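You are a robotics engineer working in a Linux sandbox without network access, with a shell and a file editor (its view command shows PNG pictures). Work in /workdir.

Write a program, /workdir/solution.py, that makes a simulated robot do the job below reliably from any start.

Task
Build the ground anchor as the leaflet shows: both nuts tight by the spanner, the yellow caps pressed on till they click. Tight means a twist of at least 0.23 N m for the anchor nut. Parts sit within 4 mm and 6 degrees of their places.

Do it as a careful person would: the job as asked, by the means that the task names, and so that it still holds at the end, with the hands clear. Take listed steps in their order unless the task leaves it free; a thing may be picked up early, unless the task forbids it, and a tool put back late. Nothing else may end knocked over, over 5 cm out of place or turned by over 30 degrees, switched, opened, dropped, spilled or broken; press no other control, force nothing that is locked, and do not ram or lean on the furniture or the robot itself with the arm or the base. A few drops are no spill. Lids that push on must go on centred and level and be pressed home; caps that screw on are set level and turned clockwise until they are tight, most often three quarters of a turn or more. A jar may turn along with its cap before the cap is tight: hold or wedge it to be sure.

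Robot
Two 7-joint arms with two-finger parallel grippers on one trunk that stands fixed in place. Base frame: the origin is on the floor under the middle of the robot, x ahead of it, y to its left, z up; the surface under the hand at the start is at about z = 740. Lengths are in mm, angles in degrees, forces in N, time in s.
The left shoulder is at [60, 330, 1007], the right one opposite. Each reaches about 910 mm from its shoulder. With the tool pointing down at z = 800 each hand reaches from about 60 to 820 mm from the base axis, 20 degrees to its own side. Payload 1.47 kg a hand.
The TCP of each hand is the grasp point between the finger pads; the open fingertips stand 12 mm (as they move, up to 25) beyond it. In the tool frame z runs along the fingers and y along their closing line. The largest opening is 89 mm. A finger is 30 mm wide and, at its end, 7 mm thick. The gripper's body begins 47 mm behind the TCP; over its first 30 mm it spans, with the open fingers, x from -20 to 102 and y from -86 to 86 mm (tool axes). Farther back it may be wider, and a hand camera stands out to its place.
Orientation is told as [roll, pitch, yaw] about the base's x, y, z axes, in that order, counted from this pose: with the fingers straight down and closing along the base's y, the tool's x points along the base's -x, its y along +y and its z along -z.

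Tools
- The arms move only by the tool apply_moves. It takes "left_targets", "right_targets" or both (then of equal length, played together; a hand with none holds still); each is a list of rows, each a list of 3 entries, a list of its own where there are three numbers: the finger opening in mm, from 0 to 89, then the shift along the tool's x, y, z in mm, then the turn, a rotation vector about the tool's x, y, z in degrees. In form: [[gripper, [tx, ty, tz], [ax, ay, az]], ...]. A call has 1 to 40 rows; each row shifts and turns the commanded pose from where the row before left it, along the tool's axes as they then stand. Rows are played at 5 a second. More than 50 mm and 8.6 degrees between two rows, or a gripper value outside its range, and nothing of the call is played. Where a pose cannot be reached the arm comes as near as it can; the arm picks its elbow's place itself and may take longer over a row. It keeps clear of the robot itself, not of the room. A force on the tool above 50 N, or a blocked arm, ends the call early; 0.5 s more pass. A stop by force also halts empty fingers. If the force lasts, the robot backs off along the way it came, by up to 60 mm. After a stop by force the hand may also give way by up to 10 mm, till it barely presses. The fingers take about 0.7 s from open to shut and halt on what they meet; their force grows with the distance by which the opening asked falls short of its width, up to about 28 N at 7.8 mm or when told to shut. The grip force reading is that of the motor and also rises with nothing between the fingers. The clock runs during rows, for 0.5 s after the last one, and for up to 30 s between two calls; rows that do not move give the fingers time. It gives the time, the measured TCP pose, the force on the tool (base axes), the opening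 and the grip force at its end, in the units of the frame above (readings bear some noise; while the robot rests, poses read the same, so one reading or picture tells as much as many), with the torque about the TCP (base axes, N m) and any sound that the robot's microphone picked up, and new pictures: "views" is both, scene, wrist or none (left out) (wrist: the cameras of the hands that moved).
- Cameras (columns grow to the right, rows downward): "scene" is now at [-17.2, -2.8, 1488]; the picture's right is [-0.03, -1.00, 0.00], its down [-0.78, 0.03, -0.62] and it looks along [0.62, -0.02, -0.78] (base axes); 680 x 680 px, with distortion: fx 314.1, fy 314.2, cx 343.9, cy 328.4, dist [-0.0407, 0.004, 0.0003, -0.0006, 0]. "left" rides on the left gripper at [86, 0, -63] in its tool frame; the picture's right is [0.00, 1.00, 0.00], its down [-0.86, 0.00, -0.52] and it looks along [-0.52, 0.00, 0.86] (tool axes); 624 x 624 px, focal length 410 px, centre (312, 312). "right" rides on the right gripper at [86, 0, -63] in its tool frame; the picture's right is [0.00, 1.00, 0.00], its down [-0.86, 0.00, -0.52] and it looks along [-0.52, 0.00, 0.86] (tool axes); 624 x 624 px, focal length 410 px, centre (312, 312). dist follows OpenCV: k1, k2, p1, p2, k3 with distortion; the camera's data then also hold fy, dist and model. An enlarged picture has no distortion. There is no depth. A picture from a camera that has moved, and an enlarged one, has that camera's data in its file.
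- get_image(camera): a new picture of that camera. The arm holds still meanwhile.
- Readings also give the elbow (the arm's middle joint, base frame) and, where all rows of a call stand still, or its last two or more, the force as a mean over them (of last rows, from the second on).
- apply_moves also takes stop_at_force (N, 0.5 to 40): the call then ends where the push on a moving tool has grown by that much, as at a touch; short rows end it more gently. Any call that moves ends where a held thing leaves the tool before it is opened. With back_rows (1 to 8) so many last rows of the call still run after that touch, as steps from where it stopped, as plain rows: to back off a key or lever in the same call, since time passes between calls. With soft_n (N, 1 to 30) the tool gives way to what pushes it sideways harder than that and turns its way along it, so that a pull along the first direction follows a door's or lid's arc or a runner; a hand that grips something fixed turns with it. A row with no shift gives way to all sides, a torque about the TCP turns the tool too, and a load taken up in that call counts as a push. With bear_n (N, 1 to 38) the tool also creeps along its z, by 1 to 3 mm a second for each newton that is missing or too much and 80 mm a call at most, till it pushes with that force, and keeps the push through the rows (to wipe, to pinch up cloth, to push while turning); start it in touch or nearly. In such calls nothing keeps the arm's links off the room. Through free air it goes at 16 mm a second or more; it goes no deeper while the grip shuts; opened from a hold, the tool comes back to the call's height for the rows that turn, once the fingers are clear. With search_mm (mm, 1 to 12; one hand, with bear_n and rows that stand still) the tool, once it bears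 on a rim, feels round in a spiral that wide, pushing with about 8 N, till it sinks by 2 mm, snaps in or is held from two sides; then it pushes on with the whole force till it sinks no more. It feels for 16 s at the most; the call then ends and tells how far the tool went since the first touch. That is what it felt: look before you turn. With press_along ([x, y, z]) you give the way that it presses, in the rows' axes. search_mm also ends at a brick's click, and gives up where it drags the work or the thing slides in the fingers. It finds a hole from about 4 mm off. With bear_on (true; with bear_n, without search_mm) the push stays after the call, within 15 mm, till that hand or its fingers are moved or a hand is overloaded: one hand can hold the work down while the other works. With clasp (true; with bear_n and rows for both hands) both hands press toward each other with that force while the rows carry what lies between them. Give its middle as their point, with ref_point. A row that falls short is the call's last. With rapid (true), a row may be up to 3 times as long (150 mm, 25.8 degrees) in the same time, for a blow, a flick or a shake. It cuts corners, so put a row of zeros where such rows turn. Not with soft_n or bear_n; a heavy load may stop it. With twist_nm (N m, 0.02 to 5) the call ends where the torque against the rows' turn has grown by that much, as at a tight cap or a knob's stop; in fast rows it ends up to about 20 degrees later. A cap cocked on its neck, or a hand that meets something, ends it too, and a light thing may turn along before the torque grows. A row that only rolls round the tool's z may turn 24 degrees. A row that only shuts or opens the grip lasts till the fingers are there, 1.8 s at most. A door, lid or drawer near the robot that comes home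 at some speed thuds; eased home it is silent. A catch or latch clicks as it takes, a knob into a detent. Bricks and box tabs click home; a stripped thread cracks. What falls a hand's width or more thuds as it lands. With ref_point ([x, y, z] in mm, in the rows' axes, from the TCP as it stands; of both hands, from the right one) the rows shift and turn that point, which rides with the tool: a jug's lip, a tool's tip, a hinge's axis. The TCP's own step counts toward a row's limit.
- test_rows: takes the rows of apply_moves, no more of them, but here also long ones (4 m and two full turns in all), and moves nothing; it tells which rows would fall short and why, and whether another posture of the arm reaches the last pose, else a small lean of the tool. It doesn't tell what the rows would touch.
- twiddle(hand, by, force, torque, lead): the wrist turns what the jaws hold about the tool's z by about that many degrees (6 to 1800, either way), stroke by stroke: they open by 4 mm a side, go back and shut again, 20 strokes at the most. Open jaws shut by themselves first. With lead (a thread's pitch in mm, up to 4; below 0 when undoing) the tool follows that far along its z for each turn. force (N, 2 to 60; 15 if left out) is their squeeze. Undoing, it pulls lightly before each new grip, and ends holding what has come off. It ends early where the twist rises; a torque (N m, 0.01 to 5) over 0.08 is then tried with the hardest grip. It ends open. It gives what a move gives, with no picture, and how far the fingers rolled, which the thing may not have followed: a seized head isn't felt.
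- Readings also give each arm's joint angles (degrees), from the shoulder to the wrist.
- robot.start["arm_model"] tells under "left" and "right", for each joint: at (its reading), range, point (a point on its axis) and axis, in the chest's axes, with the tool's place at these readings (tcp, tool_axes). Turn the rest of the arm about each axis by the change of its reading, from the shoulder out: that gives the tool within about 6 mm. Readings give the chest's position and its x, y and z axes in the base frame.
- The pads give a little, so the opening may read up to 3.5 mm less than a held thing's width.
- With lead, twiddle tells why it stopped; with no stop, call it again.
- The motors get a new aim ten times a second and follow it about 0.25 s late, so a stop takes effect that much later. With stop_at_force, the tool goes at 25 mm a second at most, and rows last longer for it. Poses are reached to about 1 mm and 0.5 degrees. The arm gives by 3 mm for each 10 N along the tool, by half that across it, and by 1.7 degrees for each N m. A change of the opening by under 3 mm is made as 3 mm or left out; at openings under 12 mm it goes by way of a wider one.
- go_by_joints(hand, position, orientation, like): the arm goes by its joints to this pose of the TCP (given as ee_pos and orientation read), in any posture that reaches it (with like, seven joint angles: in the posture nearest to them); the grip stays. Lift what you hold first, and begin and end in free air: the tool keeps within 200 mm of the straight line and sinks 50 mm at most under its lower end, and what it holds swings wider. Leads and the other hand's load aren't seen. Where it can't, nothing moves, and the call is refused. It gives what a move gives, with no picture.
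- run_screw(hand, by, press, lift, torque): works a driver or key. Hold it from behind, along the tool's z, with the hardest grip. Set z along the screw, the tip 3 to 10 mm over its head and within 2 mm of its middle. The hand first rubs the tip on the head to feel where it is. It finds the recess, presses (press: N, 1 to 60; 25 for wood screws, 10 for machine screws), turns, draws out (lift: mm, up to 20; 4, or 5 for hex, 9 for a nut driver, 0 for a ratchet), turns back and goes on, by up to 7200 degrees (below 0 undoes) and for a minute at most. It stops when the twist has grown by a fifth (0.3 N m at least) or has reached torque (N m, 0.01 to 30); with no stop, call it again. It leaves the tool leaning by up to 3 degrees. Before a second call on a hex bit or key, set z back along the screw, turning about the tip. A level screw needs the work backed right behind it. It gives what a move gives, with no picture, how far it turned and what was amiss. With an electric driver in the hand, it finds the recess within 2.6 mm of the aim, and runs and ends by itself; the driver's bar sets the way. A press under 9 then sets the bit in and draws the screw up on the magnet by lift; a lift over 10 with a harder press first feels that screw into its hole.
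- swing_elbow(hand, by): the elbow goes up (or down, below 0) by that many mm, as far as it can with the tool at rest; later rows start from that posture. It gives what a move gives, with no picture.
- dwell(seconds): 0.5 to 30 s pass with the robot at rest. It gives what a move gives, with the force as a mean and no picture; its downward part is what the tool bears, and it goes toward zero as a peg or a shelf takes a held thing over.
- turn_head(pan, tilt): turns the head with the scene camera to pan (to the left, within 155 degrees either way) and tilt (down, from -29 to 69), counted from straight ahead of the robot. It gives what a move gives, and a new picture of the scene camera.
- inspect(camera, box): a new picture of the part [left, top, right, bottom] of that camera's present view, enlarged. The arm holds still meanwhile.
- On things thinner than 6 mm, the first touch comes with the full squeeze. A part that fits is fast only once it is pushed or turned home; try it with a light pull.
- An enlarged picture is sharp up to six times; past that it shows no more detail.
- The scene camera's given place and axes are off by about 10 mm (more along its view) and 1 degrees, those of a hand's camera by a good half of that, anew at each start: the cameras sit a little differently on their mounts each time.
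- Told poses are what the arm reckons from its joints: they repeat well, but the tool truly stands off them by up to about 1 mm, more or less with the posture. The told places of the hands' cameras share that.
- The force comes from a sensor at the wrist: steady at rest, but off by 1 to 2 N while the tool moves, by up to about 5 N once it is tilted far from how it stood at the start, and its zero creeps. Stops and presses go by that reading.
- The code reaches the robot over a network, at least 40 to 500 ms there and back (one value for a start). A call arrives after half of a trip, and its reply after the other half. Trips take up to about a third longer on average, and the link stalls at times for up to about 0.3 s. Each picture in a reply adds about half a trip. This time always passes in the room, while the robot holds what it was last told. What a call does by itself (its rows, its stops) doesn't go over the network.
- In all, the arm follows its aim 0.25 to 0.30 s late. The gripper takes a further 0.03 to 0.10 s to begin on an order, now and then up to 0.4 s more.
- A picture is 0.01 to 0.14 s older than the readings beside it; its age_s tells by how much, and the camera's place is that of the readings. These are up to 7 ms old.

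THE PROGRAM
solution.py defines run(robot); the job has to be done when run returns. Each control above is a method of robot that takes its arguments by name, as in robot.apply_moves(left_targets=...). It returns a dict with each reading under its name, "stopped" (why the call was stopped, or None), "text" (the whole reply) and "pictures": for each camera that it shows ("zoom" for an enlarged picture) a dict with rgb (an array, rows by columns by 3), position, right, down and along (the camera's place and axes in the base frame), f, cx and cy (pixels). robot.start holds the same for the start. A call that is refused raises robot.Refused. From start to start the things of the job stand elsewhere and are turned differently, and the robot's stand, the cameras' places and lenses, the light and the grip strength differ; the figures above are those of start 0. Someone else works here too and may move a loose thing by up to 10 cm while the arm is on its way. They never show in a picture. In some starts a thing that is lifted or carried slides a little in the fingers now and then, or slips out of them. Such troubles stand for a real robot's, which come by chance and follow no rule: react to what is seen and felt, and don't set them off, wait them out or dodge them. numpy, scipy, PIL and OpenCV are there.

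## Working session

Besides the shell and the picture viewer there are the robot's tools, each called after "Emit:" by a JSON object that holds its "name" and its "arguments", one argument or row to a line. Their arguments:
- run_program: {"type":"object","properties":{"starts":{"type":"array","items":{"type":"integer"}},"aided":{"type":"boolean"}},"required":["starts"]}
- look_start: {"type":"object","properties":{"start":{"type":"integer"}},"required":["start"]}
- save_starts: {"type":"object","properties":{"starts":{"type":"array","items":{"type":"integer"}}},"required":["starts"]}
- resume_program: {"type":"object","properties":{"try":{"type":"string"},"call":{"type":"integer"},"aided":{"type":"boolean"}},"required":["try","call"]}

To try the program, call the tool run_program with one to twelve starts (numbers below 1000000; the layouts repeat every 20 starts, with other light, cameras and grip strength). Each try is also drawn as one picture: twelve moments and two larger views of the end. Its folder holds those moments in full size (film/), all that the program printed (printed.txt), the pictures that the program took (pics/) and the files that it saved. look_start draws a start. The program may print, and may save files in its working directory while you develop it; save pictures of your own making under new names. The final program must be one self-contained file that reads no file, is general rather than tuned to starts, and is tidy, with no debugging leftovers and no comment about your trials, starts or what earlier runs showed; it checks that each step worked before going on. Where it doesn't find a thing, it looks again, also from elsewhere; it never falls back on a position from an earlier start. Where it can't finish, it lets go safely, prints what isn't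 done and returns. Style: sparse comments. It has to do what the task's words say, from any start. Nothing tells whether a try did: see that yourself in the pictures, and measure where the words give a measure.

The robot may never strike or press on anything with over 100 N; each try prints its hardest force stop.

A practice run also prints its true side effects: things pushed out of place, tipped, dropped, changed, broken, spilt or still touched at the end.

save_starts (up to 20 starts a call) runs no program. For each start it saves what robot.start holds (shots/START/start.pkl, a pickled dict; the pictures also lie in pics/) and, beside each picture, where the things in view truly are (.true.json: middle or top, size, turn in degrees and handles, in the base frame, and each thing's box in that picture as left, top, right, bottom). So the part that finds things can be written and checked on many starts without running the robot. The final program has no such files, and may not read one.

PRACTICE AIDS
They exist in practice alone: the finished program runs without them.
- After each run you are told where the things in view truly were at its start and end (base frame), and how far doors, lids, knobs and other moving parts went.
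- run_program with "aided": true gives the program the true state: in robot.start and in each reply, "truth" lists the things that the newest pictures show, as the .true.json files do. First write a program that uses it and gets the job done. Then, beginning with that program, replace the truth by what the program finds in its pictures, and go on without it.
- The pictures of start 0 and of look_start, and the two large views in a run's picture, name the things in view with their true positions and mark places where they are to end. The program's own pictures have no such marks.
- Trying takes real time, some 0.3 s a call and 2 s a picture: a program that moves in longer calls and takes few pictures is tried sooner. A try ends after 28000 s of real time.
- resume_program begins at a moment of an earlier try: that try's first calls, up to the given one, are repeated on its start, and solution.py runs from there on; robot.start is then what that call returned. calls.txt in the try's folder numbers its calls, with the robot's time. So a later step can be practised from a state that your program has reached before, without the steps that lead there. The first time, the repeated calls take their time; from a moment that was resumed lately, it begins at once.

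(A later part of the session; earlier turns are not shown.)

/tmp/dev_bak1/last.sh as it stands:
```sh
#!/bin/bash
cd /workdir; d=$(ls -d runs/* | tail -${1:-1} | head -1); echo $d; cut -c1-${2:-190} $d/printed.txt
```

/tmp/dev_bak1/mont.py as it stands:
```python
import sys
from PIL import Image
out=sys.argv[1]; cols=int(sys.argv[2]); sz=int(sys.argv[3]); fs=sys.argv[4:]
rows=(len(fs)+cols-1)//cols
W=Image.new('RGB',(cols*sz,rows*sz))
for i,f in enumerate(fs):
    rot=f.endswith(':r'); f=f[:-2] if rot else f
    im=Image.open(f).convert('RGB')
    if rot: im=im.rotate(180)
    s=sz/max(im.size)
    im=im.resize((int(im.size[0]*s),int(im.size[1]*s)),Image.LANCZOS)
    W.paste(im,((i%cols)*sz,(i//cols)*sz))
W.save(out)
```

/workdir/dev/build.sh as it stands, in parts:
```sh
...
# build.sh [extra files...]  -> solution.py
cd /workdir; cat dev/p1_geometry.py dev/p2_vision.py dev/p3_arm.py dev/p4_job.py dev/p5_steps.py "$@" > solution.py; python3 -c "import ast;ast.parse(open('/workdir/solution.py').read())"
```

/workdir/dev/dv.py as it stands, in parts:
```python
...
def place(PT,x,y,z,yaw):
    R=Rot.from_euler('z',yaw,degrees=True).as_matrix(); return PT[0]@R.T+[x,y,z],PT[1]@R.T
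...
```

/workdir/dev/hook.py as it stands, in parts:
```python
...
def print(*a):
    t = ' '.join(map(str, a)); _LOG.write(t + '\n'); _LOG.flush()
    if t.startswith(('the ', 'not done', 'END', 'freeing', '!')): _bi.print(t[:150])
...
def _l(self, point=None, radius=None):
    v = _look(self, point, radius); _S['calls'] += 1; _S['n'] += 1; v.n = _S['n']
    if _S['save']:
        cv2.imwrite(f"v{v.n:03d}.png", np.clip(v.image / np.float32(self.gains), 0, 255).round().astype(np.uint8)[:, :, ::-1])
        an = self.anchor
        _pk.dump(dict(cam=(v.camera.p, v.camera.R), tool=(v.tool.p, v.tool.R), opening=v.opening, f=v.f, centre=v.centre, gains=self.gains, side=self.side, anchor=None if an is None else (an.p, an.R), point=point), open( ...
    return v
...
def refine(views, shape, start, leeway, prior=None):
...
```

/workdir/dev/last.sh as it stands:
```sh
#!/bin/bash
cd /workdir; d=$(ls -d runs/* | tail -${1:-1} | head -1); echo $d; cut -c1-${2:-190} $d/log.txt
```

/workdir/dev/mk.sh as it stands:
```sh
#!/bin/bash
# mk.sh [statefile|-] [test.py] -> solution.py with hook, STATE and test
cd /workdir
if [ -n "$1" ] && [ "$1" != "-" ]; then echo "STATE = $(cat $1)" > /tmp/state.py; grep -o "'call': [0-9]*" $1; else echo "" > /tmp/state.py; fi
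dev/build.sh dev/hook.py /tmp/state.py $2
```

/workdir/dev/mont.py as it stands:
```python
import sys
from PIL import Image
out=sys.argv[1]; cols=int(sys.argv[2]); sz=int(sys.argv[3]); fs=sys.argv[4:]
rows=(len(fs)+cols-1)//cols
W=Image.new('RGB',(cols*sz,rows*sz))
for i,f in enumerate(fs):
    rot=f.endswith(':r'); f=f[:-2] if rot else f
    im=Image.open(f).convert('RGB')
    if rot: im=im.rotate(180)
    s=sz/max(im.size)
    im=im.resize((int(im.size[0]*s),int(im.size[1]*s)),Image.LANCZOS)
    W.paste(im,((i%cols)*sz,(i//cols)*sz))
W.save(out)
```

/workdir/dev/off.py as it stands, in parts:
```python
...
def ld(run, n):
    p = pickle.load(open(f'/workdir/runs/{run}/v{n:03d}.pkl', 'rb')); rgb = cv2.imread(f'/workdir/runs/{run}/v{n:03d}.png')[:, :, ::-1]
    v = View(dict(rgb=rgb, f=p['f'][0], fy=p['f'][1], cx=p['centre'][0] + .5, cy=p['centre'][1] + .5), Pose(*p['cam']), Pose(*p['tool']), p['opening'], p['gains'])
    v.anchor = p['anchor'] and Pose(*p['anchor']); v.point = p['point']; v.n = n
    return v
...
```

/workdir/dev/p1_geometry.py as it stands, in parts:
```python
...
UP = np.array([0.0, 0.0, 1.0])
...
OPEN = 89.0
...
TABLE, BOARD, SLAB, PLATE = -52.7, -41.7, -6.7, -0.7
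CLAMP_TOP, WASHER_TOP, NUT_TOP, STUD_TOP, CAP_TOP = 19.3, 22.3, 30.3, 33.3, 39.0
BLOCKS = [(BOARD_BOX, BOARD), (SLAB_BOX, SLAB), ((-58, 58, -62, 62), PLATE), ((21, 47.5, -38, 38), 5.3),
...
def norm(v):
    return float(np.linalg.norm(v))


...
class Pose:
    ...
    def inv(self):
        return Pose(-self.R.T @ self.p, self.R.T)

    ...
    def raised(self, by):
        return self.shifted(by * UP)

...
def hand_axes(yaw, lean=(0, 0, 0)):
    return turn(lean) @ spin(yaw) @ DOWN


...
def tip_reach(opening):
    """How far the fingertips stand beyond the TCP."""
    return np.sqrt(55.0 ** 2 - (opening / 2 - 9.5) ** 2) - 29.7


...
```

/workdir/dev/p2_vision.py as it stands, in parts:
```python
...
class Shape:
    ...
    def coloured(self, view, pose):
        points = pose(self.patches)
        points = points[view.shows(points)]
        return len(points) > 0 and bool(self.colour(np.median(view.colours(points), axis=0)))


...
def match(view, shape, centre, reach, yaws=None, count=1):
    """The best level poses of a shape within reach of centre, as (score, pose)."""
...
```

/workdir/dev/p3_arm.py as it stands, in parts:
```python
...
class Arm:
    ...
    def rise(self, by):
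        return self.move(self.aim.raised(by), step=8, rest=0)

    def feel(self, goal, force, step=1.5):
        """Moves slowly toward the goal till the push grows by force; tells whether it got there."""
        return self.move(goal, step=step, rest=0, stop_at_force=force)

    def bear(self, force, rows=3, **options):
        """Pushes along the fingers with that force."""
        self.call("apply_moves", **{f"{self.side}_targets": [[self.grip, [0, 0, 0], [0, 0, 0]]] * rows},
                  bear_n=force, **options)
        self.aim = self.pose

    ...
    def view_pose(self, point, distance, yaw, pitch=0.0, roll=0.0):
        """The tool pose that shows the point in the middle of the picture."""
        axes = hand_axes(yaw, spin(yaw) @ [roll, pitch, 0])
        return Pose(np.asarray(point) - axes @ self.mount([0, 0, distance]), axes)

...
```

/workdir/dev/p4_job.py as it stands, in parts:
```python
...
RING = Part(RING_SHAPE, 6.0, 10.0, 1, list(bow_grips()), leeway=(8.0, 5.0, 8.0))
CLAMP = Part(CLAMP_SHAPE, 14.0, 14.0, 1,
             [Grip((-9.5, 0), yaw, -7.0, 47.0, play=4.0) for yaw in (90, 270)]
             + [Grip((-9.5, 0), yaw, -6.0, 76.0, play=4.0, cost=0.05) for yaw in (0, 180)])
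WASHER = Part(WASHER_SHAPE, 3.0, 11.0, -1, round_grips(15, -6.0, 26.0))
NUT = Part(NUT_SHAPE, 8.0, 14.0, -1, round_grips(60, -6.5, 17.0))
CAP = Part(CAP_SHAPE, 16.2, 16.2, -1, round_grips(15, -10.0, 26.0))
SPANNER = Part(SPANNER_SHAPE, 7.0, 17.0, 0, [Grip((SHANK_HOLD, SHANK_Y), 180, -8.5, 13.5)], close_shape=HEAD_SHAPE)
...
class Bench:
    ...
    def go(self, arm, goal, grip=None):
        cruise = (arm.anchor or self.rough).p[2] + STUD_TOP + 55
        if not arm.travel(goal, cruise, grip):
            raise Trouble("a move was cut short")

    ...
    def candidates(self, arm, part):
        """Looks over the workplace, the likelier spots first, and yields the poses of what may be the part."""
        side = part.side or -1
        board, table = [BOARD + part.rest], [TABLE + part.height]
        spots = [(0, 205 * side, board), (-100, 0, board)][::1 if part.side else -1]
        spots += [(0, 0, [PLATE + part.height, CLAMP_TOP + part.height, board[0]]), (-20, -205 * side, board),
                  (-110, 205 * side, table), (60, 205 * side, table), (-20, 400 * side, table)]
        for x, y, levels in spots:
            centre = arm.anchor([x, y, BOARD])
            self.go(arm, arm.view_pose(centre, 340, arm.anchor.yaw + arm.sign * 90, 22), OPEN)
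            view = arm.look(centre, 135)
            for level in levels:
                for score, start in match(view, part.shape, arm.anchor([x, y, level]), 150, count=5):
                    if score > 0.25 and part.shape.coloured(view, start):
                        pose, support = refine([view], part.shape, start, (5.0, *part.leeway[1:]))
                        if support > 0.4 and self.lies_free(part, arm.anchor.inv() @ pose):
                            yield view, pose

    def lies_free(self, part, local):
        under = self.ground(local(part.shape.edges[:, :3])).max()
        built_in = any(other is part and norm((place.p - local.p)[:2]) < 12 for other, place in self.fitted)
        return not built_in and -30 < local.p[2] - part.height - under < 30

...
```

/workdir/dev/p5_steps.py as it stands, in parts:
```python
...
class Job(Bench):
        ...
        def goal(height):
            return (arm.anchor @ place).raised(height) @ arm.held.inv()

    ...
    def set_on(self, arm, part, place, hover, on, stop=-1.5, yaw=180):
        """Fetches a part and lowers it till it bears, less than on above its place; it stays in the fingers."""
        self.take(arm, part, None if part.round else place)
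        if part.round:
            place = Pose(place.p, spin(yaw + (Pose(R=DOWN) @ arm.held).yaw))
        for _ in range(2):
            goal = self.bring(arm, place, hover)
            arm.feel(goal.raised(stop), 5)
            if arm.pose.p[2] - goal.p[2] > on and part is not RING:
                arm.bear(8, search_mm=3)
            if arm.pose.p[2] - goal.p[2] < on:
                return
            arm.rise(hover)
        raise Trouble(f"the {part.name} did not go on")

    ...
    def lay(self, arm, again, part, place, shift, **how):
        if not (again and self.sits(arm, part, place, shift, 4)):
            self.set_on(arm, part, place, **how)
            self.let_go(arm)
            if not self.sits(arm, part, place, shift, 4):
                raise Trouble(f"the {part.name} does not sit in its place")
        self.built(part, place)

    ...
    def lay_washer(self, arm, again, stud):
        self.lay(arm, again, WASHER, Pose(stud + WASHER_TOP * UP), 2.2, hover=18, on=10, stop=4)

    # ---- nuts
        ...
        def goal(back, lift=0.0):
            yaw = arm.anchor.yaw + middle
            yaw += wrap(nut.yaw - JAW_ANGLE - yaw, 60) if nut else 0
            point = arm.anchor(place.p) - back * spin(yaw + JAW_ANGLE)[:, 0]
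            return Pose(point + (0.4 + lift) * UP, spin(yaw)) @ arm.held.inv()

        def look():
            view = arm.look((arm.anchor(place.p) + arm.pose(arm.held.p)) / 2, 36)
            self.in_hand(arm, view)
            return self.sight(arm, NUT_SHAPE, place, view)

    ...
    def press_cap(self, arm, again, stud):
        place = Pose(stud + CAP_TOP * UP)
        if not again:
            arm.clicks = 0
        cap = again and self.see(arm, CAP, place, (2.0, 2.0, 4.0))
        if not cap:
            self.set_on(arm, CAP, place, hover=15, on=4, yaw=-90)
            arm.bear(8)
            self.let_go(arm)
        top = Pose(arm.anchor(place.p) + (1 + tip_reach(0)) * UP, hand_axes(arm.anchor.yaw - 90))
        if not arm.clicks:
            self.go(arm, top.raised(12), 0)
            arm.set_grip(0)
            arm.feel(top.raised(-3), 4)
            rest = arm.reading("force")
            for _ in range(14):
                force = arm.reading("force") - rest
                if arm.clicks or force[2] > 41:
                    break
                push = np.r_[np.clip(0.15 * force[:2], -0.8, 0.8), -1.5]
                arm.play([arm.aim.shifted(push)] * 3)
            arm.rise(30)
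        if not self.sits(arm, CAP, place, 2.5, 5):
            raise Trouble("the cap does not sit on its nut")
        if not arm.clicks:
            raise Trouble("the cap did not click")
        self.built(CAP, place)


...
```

```bash
cd /workdir; dev/last.sh 1 260; R=$(ls -d runs/* | tail -1); python3 dev/mont.py /tmp/m.png 4 400 $R/v00*.png
```

```text
runs/017_start10
  #126 t248.6 r apply p[445.2 -1.5 866.5] o[-0.1 -0.1 -179.8] F[-0.1 0.3 -0.1] T[-0.05 0.01 0.0] w14.4/0.1
  #127 t250.3 r apply p[445.2 -1.6 866.6] o[-0.1 -0.1 -179.8] F[0.2 0.4 -0.2] T[-0.06 0.06 0.0] w14.4/0.1
  #129 t254.8 r apply p[445.1 -1.8 856.7] o[-0.1 -0.2 -179.8] F[0.0 0.0 0.4] T[-0.03 0.04 0.0] w14.4/0.1 stopped in row 16 (right hand): touch
! touch [ 0.17 -0.36 16.35]
  #131 t264.4 r apply p[440.2 -0.5 840.5] o[0.4 0.1 179.8] F[-0.3 -0.4 0.7] T[0.03 0.02 0.0] w14.4/0.1 the right tool went since the first touch: [-5.0, 1.1, -16.1] stopped in row 3 (right hand): it sank and bears again, or is held from two sides
! search [-4.73  0.94  0.15]
  #133 t267.4 r apply p[445.2 -1.1 844.1] o[-0.1 0.0 -179.8] F[-0.1 0.3 -0.6] T[-0.06 0.02 -0.01] w14.4/0.0
! touch [0.27 0.34 3.75]
  #135 t269.5 r apply p[445.8 -1.4 874.6] o[-0.1 0.0 -179.8] F[0.1 0.4 -0.6] T[-0.07 0.04 0.0] w14.4/0.0
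  #136 t271.3 r apply p[440.5 2.4 885.6] o[-0.1 -0.1 -179.9] F[0.1 0.1 -0.4] T[-0.04 0.03 0.0] w60.4/0.0
    v5 washer [445.33 -1.39 815.26 | -0.2 -0.2 y0.0] sup 0.76 col True tool [-4.93 3.87 -70.33 | 0.3 0.3 y179.8]
  SEE washer [0.40 0.06 0.15 | -0.2 -0.2 y-0.0]
! True
```

View /tmp/m.png

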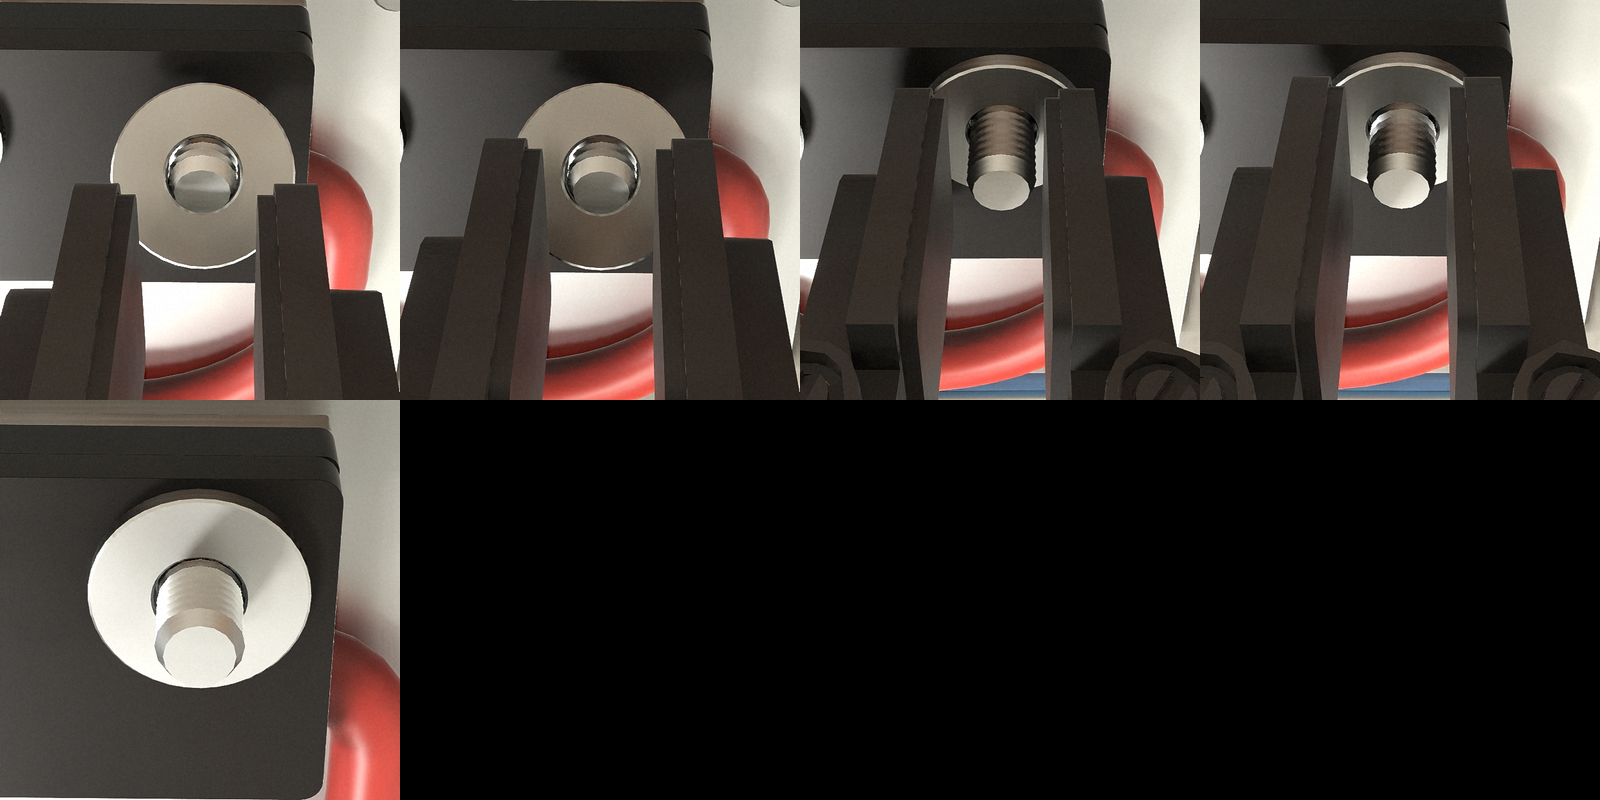

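```bash
cd /workdir; cat > /tmp/a.py <<'EOF'
exec(open('/workdir/dev/off.py').read())
import glob,re,time
for run,ns in (('015_start10',[32,39,52,53,54,55,56,57]),('015_start3',[32,39,45,72])):
  for n in ns:
    v=ld(run,n)
    if v.point is None: continue
    for part in (WASHER,NUT,CAP):
        t=time.time(); c=np.array(v.point)+[0,0,part.rest]; o=[]
        for score,start in match(v,part.shape,c,150,count=5):
            if score>.25 and part.shape.coloured(v,start):
                pose,s=refine([v],part.shape,start,(5.,*part.leeway[1:])); o.append('(%.0f %.0f %.1f) %.2f/%.2f'%(*pose.p,score,s))
        if o: print(run,n,part.name,*o,'t%.1f'%(time.time()-t))
EOF
python3 /tmp/a.py
```

```text
015_start10 32 washer (480 -145 763.6) 0.82/1.00 (480 -214 764.2) 0.81/1.00 (410 -216 761.7) 0.47/0.49 t0.5
015_start10 32 nut (410 -145 766.7) 0.91/0.94 (410 -215 766.0) 0.89/1.00 t0.5
015_start10 32 cap (341 -214 772.1) 0.81/0.80 (333 -167 772.4) 0.78/0.77 (344 -210 768.4) 0.47/0.45 t0.2
015_start10 39 washer (479 -213 764.7) 0.82/1.00 (410 -215 761.4) 0.50/0.54 t0.3
015_start10 39 nut (410 -144 766.4) 0.90/0.93 (410 -214 766.0) 0.89/1.00 (480 -144 760.2) 0.60/0.62 t0.5
015_start10 39 cap (341 -213 772.5) 0.81/0.77 (332 -166 773.2) 0.79/0.84 t0.1
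015_start10 52 washer (410 -217 760.6) 0.49/0.51 (410 -145 760.8) 0.44/0.41 t0.4
015_start10 52 nut (410 -145 766.6) 0.90/1.00 (410 -215 765.8) 0.89/1.00 (480 -145 760.3) 0.62/0.66 (479 -214 762.6) 0.61/0.63 (479 -217 764.4) 0.43/0.58 t0.5
015_start10 52 cap (342 -214 772.5) 0.81/0.81 (333 -166 773.8) 0.79/0.86 t0.1
015_start10 53 nut (411 -215 765.8) 0.64/1.00 (421 -213 773.4) 0.37/0.19 t0.4
015_start10 54 washer (410 -217 761.1) 0.47/0.49 (410 -145 760.6) 0.41/0.35 (483 -144 761.6) 0.39/0.36 t0.4
015_start10 54 nut (410 -145 766.5) 0.91/0.92 (410 -215 766.8) 0.89/1.00 (480 -145 760.2) 0.61/0.64 (480 -215 760.9) 0.60/0.68 t0.5
015_start10 54 cap (342 -214 772.3) 0.80/0.80 (333 -166 773.9) 0.79/0.84 t0.1
015_start10 55 nut (411 -215 765.6) 0.58/1.00 (422 -212 773.8) 0.37/0.20 t0.4
015_start10 56 washer (410 -216 760.3) 0.47/0.43 (410 -146 760.6) 0.44/0.39 t0.3
015_start10 56 nut (410 -145 766.3) 0.90/1.00 (410 -215 765.8) 0.89/1.00 (480 -145 760.2) 0.61/0.67 (479 -214 763.2) 0.59/0.63 t0.5
015_start10 56 cap (342 -213 773.2) 0.80/0.82 (333 -167 773.9) 0.80/0.86 t0.1
015_start10 57 washer (419 -144 771.3) 0.26/0.12 t0.4
015_start10 57 nut (410 -144 765.6) 0.69/1.00 (421 -140 774.4) 0.37/0.16 t0.4
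015_start3 32 washer (480 -194 763.6) 0.87/1.00 (480 -264 764.3) 0.86/1.00 (410 -266 759.7) 0.56/0.45 t0.3
015_start3 32 nut (410 -194 766.7) 0.92/1.00 (410 -264 766.3) 0.92/1.00 t0.5
015_start3 32 cap (370 -198 771.4) 0.86/0.67 (342 -263 773.4) 0.84/0.82 t0.1
015_start3 39 washer (480 -264 764.0) 0.85/1.00 (410 -266 760.2) 0.54/0.43 (410 -195 760.6) 0.50/0.34 t0.4
015_start3 39 nut (410 -194 766.8) 0.93/0.97 (410 -264 766.0) 0.92/1.00 (480 -195 760.2) 0.65/0.67 t0.5
015_start3 39 cap (342 -263 772.8) 0.86/0.80 (370 -198 773.9) 0.85/0.75 t0.1
015_start3 45 washer (410 -266 760.1) 0.53/0.37 (410 -195 759.9) 0.49/0.28 (479 -266 763.4) 0.47/0.35 t0.4
015_start3 45 nut (410 -194 766.8) 0.92/1.00 (410 -264 766.9) 0.91/1.00 (480 -194 761.3) 0.66/0.64 (480 -264 761.0) 0.65/0.62 (482 -263 764.6) 0.46/0.43 t0.5
015_start3 45 cap (342 -263 773.7) 0.86/0.84 (370 -198 774.7) 0.85/0.75 t0.1
015_start3 72 washer (483 -263 761.6) 0.47/0.33 (476 -266 761.2) 0.37/0.27 t0.5
015_start3 72 nut (480 -194 760.4) 0.64/0.66 (480 -264 761.9) 0.63/0.64 t0.4
015_start3 72 cap (370 -198 775.2) 0.86/0.84 (342 -263 773.1) 0.85/0.78 t0.1
```

```bash
cd /workdir; sed -n '/STEP 6.0/,/STEP 7.0/p' runs/015_start3/printed.txt | grep -v "^    v" | cut -c1-150 | tail -26;  sed -n '/STEP 10.0/,$p' runs/015_start3/printed.txt | grep -v "^    v" | cut -c1-150 | tail -22
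```

```text
  #174 t559.3 l apply p[282.1 -63.8 799.6] o[-0.1 0.1 90.1] F[0.1 -0.2 -0.5] T[0.03 0.03 0.01] w23.9/0.0
  #175 t560.9 l apply p[282.4 -64.0 785.3] o[-0.1 0.1 90.0] F[0.1 -0.2 0.0] T[0.04 0.01 0.0] w23.9/0.0
  #176 t562.5 l apply p[282.3 -63.8 785.1] o[-0.1 0.1 90.1] F[-0.1 0.3 0.1] T[-0.02 0.03 0.0] w14.5/27.0
  #177 t563.6 l apply p[282.8 -63.8 798.5] o[0.0 0.1 90.1] F[0.0 -0.5 -1.5] T[0.09 0.02 0.0] w14.5/26.9
  #178 t568.2 l apply p[355.9 -40.1 856.1] o[-0.1 -0.2 -155.2] F[0.3 -0.6 -1.0] T[0.08 0.07 0.0] w14.5/26.7
  SIGHT nut [-0.28 0.03 0.54 | 0.0 0.0 y0.0]
  #180 t569.6 l apply p[354.6 -39.4 857.5] o[-0.3 -0.1 -155.9] F[-0.1 -0.6 -1.2] T[0.09 0.01 0.0] w14.5/27.8
  #181 t571.5 l apply p[354.6 -39.0 841.4] o[-0.3 -0.1 -155.9] F[0.3 -0.3 -1.1] T[0.03 0.07 -0.01] w14.5/26.9
  SIGHT nut [-0.24 0.11 -0.15 | 0.0 0.0 y0.0]
  #183 t573.2 l apply p[359.0 -38.7 841.1] o[-0.3 -0.1 -155.9] F[-0.1 0.0 -0.8] T[-0.01 0.0 -0.01] w14.5/27.0
  #184 t576.2 l apply p[375.7 -35.1 841.4] o[-0.2 -0.1 -156.0] F[0.1 -1.4 -1.6] T[0.05 0.01 -0.06] w14.5/27.3
  #185 t577.5 l apply p[374.1 -32.4 841.6] o[-0.5 -0.1 -158.5] F[0.5 -1.0 -1.4] T[-0.01 0.05 -0.06] w14.5/26.4
  #186 t578.7 l apply p[373.3 -29.1 841.5] o[-0.4 -0.3 -161.0] F[-0.7 -2.5 -2.5] T[0.02 0.12 -0.09] w14.5/27.0
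  #187 t580.0 l apply p[372.5 -26.0 841.2] o[-0.4 -0.2 -163.6] F[-0.4 -2.4 -0.7] T[-0.01 0.07 -0.04] w14.5/27.0
  #188 t581.2 l apply p[371.8 -23.0 840.9] o[-0.4 -0.1 -165.9] F[0.0 -1.2 -0.9] T[0.01 0.04 -0.02] w14.5/27.5
  #189 t582.6 l apply p[371.3 -19.9 841.1] o[-0.2 -0.2 -168.3] F[-0.2 -2.0 -1.1] T[-0.01 0.03 -0.03] w14.5/26.9
  #190 t583.9 l apply p[371.1 -16.5 841.0] o[-0.6 -0.1 -171.0] F[-0.1 -1.6 -1.1] T[0.02 0.07 -0.09] w14.5/26.9
  #191 t585.1 l apply p[370.8 -13.6 841.1] o[-0.3 -0.3 -173.2] F[1.1 -3.2 -2.9] T[-0.07 0.05 0.06] w14.5/27.0
  #192 t586.4 l apply p[370.8 -10.4 841.3] o[-0.2 -0.4 -175.6] F[-0.4 -3.6 -2.8] T[0.01 0.03 0.08] w14.5/27.4
  #193 t587.6 l apply p[370.5 -7.2 841.3] o[-0.2 -0.3 -178.3] F[0.9 -4.1 -3.1] T[0.06 0.08 0.12] w14.5/27.4
  #194 t588.9 l apply p[370.7 -4.0 841.2] o[-0.2 -0.2 179.3] F[1.2 -4.2 -3.4] T[-0.12 0.22 0.18] w14.5/27.1
  #195 t590.1 l apply p[370.7 -4.2 841.0] o[-0.2 -0.2 179.6] F[0.0 -1.7 -1.0] T[0.07 0.03 -0.07] w14.5/27.1
  #196 t591.3 l apply p[370.8 -5.4 841.6] o[-0.2 -0.2 -179.4] F[0.1 -0.7 -1.4] T[0.03 0.03 -0.03] w14.5/27.4
  #198 t593.8 l apply p[355.0 -1.7 841.3] o[-0.2 -0.2 -179.4] F[0.6 -0.6 -1.3] T[0.08 0.1 0.0] w14.5/26.7
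  #199 t594.9 l apply p[355.0 -1.5 857.1] o[-0.2 -0.2 -179.4] F[0.3 -0.3 -1.5] T[0.05 0.06 0.0] w14.5/26.8
STEP 7.0 the right nut tightened call 199 t 594.9 real 690 cpu 21
  GOAL [445.31 -50.93 847.56 | -0.1 0.1 y-90.0]
  #276 t714.0 r apply p[445.4 -49.9 848.7] o[-0.2 -0.1 -89.8] F[0.0 1.1 1.0] T[-0.02 -0.02 0.01] w25.3/23.2 stopped in row 11 (right hand): touch
  #277 t715.3 r apply p[445.7 -49.8 848.6] o[0.0 0.0 -89.8] F[-1.2 0.6 8.7] T[-0.09 0.04 0.01] w25.3/24.7
  #278 t717.8 r apply p[445.5 -49.9 848.7] o[0.0 0.0 -89.8] F[-0.1 0.4 0.1] T[-0.05 -0.02 0.01] w33.6/0.1
  #279 t719.2 r apply p[445.1 -51.1 873.6] o[0.0 0.0 -89.8] F[0.1 0.3 0.1] T[-0.05 0.0 0.0] w33.6/0.1
  #280 t720.3 r apply p[445.2 -50.9 869.5] o[-0.1 0.0 -90.3] F[-0.1 0.4 0.0] T[-0.05 -0.03 0.01] w0.0/23.0
  #281 t721.7 r apply p[445.3 -50.9 869.7] o[0.0 0.0 -90.3] F[-0.1 0.3 0.3] T[-0.05 -0.02 0.01] w0.0/22.8
  #282 t724.5 r apply p[445.9 -50.7 858.1] o[0.0 0.0 -90.3] F[-0.1 0.4 0.7] T[-0.06 0.01 0.01] w0.0/22.1 stopped in row 10 (right hand): touch
  #283 t725.8 r apply p[446.0 -50.5 858.1] o[0.0 0.1 -90.3] F[0.0 0.4 2.4] T[-0.04 0.0 0.01] w0.0/22.0
  #284 t727.0 r apply p[445.9 -50.3 858.0] o[0.1 0.1 -90.3] F[0.1 -0.3 5.6] T[-0.07 0.01 0.01] w0.0/21.4
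  #285 t728.3 r apply p[446.1 -50.4 858.0] o[0.0 0.1 -90.2] F[-1.7 0.1 8.1] T[-0.08 0.06 0.01] w0.0/21.9
  #286 t729.5 r apply p[446.1 -50.4 857.9] o[0.2 0.2 -90.3] F[-1.9 -0.5 11.1] T[-0.1 0.04 0.01] w0.0/22.0
  #287 t730.8 r apply p[446.2 -50.3 857.8] o[0.2 0.2 -90.3] F[-2.3 -1.0 12.8] T[-0.12 0.09 0.0] w0.0/21.7
  #288 t732.0 r apply p[446.1 -50.2 857.7] o[0.3 0.2 -90.3] F[-2.6 -1.7 16.3] T[-0.17 0.05 0.0] w0.0/22.1
  #289 t733.2 r apply p[446.2 -49.9 857.8] o[0.3 0.2 -90.3] F[-2.9 -2.3 17.7] T[-0.16 0.07 0.01] w0.0/21.9
  #290 t734.5 r apply p[445.5 -50.4 856.8] o[0.3 0.3 -90.3] F[-3.8 -1.8 18.8] T[-0.15 0.15 0.0] w0.0/22.2 heard: snap
  #291 t735.9 r apply p[443.9 -51.8 875.7] o[0.0 0.0 -90.3] F[0.0 0.4 0.2] T[-0.05 0.0 0.01] w0.0/22.6
  #292 t739.6 r apply p[437.8 -52.2 899.7] o[0.3 -0.1 -179.8] F[0.1 0.4 0.0] T[-0.05 0.01 0.0] w60.0/0.0
  SEE cap [1.78 -0.23 0.97 | 0.1 -0.0 y-0.0]
  #294 t740.9 l apply p[330.3 383.2 1023.0] o[0.0 -0.3 120.0] F[0.0 -0.5 -0.1] T[0.07 0.01 0.0] w22.3/0.1
  #295 t744.9 r apply p[330.3 -417.4 1023.2] o[-0.1 0.1 -120.0] F[0.0 0.3 0.4] T[-0.04 0.0 0.01] w60.0/0.0
END left [] real 844 cpu 24
```

```bash
cd /workdir; cat > /tmp/a.py <<'EOF'
exec(open('/workdir/dev/off.py').read())
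import glob,re,time
for f in sorted(glob.glob('runs/*/printed.txt')):
  run=f.split('/')[1]; seen=set()
  for l in open(f):
    m=re.match(r'\s+v(\d+) (ring|clamp|spanner) .* col \w+$',l)
    if not m or m[1] in seen: continue
    seen.add(m[1])
    try: v=ld(run,int(m[1]))
    except Exception: continue
    if v.point is None or np.linalg.norm(v.camera.p-v.point)<320: continue
    part=dict(ring=RING,clamp=CLAMP,spanner=SPANNER)[m[2]]
    c=np.array(v.point)+[0,0,part.rest]; o=[]
    for score,start in match(v,part.shape,c,150,count=5):
        if score>.25 and part.shape.coloured(v,start):
            pose,s=refine([v],part.shape,start,(5.,*part.leeway[1:])); o.append('(%.0f %.0f %.1f) %.2f/%.2f'%(*pose.p,score,s))
    if o: print(run,m[1],part.name,*o[:3])
EOF
python3 /tmp/a.py
```

```text
007_start2 9 ring (468 167 757.7) 0.89/0.95 (451 227 760.5) 0.43/0.22 (420 211 760.7) 0.30/0.17
007_start2 13 clamp (366 230 764.7) 0.78/1.00 (347 230 764.8) 0.47/0.62
011_start2 1 spanner (281 -84 767.5) 0.77/0.88 (282 65 768.9) 0.54/0.30 (188 -4 767.7) 0.38/0.26
014_start3 11 ring (438 175 762.3) 0.89/0.99 (486 215 762.6) 0.46/0.21 (457 222 761.6) 0.36/0.23
014_start3 27 ring (438 176 762.0) 0.89/0.96 (486 215 761.8) 0.46/0.19 (458 222 761.2) 0.35/0.21
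014_start3 43 ring (438 175 762.0) 0.89/0.98 (486 215 763.4) 0.45/0.20 (502 187 762.7) 0.29/0.19
014_start3 49 clamp (328 159 764.9) 0.71/0.90 (321 138 764.4) 0.40/0.42
015_start10 11 ring (485 199 763.1) 0.90/0.97 (422 196 762.1) 0.44/0.20 (429 170 760.9) 0.33/0.15
015_start10 16 clamp (352 146 764.9) 0.74/0.94 (353 165 764.9) 0.46/0.59
015_start3 11 ring (439 176 761.7) 0.88/0.92 (486 216 764.5) 0.45/0.23 (502 188 760.7) 0.30/0.17
015_start3 16 clamp (328 159 765.4) 0.79/0.94 (323 141 765.5) 0.41/0.57
015_start3 62 spanner (280 -134 768.8) 0.82/0.99 (282 16 765.9) 0.58/0.39
```

```bash
cd /workdir; python3 - <<'EOF'
s=open('dev/p4_job.py').read()
a=s.index("        for x, y, levels in spots:\n"); b=s.index("    def lies_free")
s=s[:a]+'''        doubtful = []
        for x, y, levels in spots:
            centre = arm.anchor([x, y, BOARD])
            self.go(arm, arm.view_pose(centre, 340, arm.anchor.yaw + arm.sign * 90, 22), OPEN)
            view = arm.look(centre, 135)
            for level in levels:
                for score, start in match(view, part.shape, arm.anchor([x, y, level]), 150, count=5):
                    if score > 0.3 and part.shape.coloured(view, start):
                        pose, support = refine([view], part.shape, start, (5.0, *part.leeway[1:]))
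                        if support > 0.4 and self.lies_free(part, arm.anchor.inv() @ pose):
                            if score + support > 1.4:
                                yield view, pose
                            else:
                                doubtful.append((score + support, view, pose))
        for _, view, pose in sorted(doubtful, key=lambda find: -find[0]):
            yield view, pose

'''+s[b:]
open('dev/p4_job.py','w').write(s)
s=open('dev/p5_steps.py').read()
s=s.replace('''            arm.feel(goal.raised(stop), 5)
            if arm.pose.p[2] - goal.p[2] > on and part is not RING:
                arm.bear(8, search_mm=3)
''','''            arm.feel(goal.raised(stop), 2, step=0.7)
            if arm.pose.p[2] - goal.p[2] > on:
                arm.bear(3, search_mm=3)
''')
s=s.replace('''        self.lay(arm, again, WASHER, Pose(stud + WASHER_TOP * UP), 2.2, hover=18, on=10, stop=4)
''','''        place = Pose(stud + WASHER_TOP * UP)
        if again:
            self.push_down(arm, place)
        self.lay(arm, again, WASHER, place, 2.2, hover=17, on=8, stop=4)

    def push_down(self, arm, place):
        """Strokes down the stud with a fingertip on either side, which frees a washer that hangs askew."""
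        flat = Pose(arm.anchor(place.p) + tip_reach(14) * UP, hand_axes(arm.anchor.yaw + 180))
        self.go(arm, flat.raised(28), 14)
        for _ in range(2):
            if arm.feel(flat.raised(4), 3, step=0.8):
                break
            arm.bear(5, search_mm=2)
        arm.rise(30)
''')
s=s.replace("for _ in range(14):\n                force = arm.reading","for _ in range(20):\n                force = arm.reading").replace("-0.8, 0.8), -1.5]","-0.8, 0.8), -1.6]").replace("CAP, place, 2.5, 5)","CAP, place, 3.5, 5)")
open('dev/p5_steps.py','w').write(s)
s=open('dev/p1_geometry.py').read()
s=s.replace("33.3, 39.0","33.3, 39.4")
open('dev/p1_geometry.py','w').write(s)
s=open('dev/hook.py').read()
s=s.replace("cv2.imwrite(f\"v{v.n:03d}.png\", np.clip(v.image / np.float32(self.gains), 0, 255).round().astype(np.uint8)[:, :, ::-1])","cv2.imwrite(f\"v{v.n:03d}.png\", np.clip(v.image / np.float32(self.gains), 0, 255).round().astype(np.uint8)[:, :, ::-1])")
open('dev/hook.py','w').write(s)
EOF
dev/mk.sh -; df -h /workdir | tail -1; du -sh runs/015_start3
```

```text
/dev/vda        252G  2.2G   80G   3% /
81M	runs/015_start3
```

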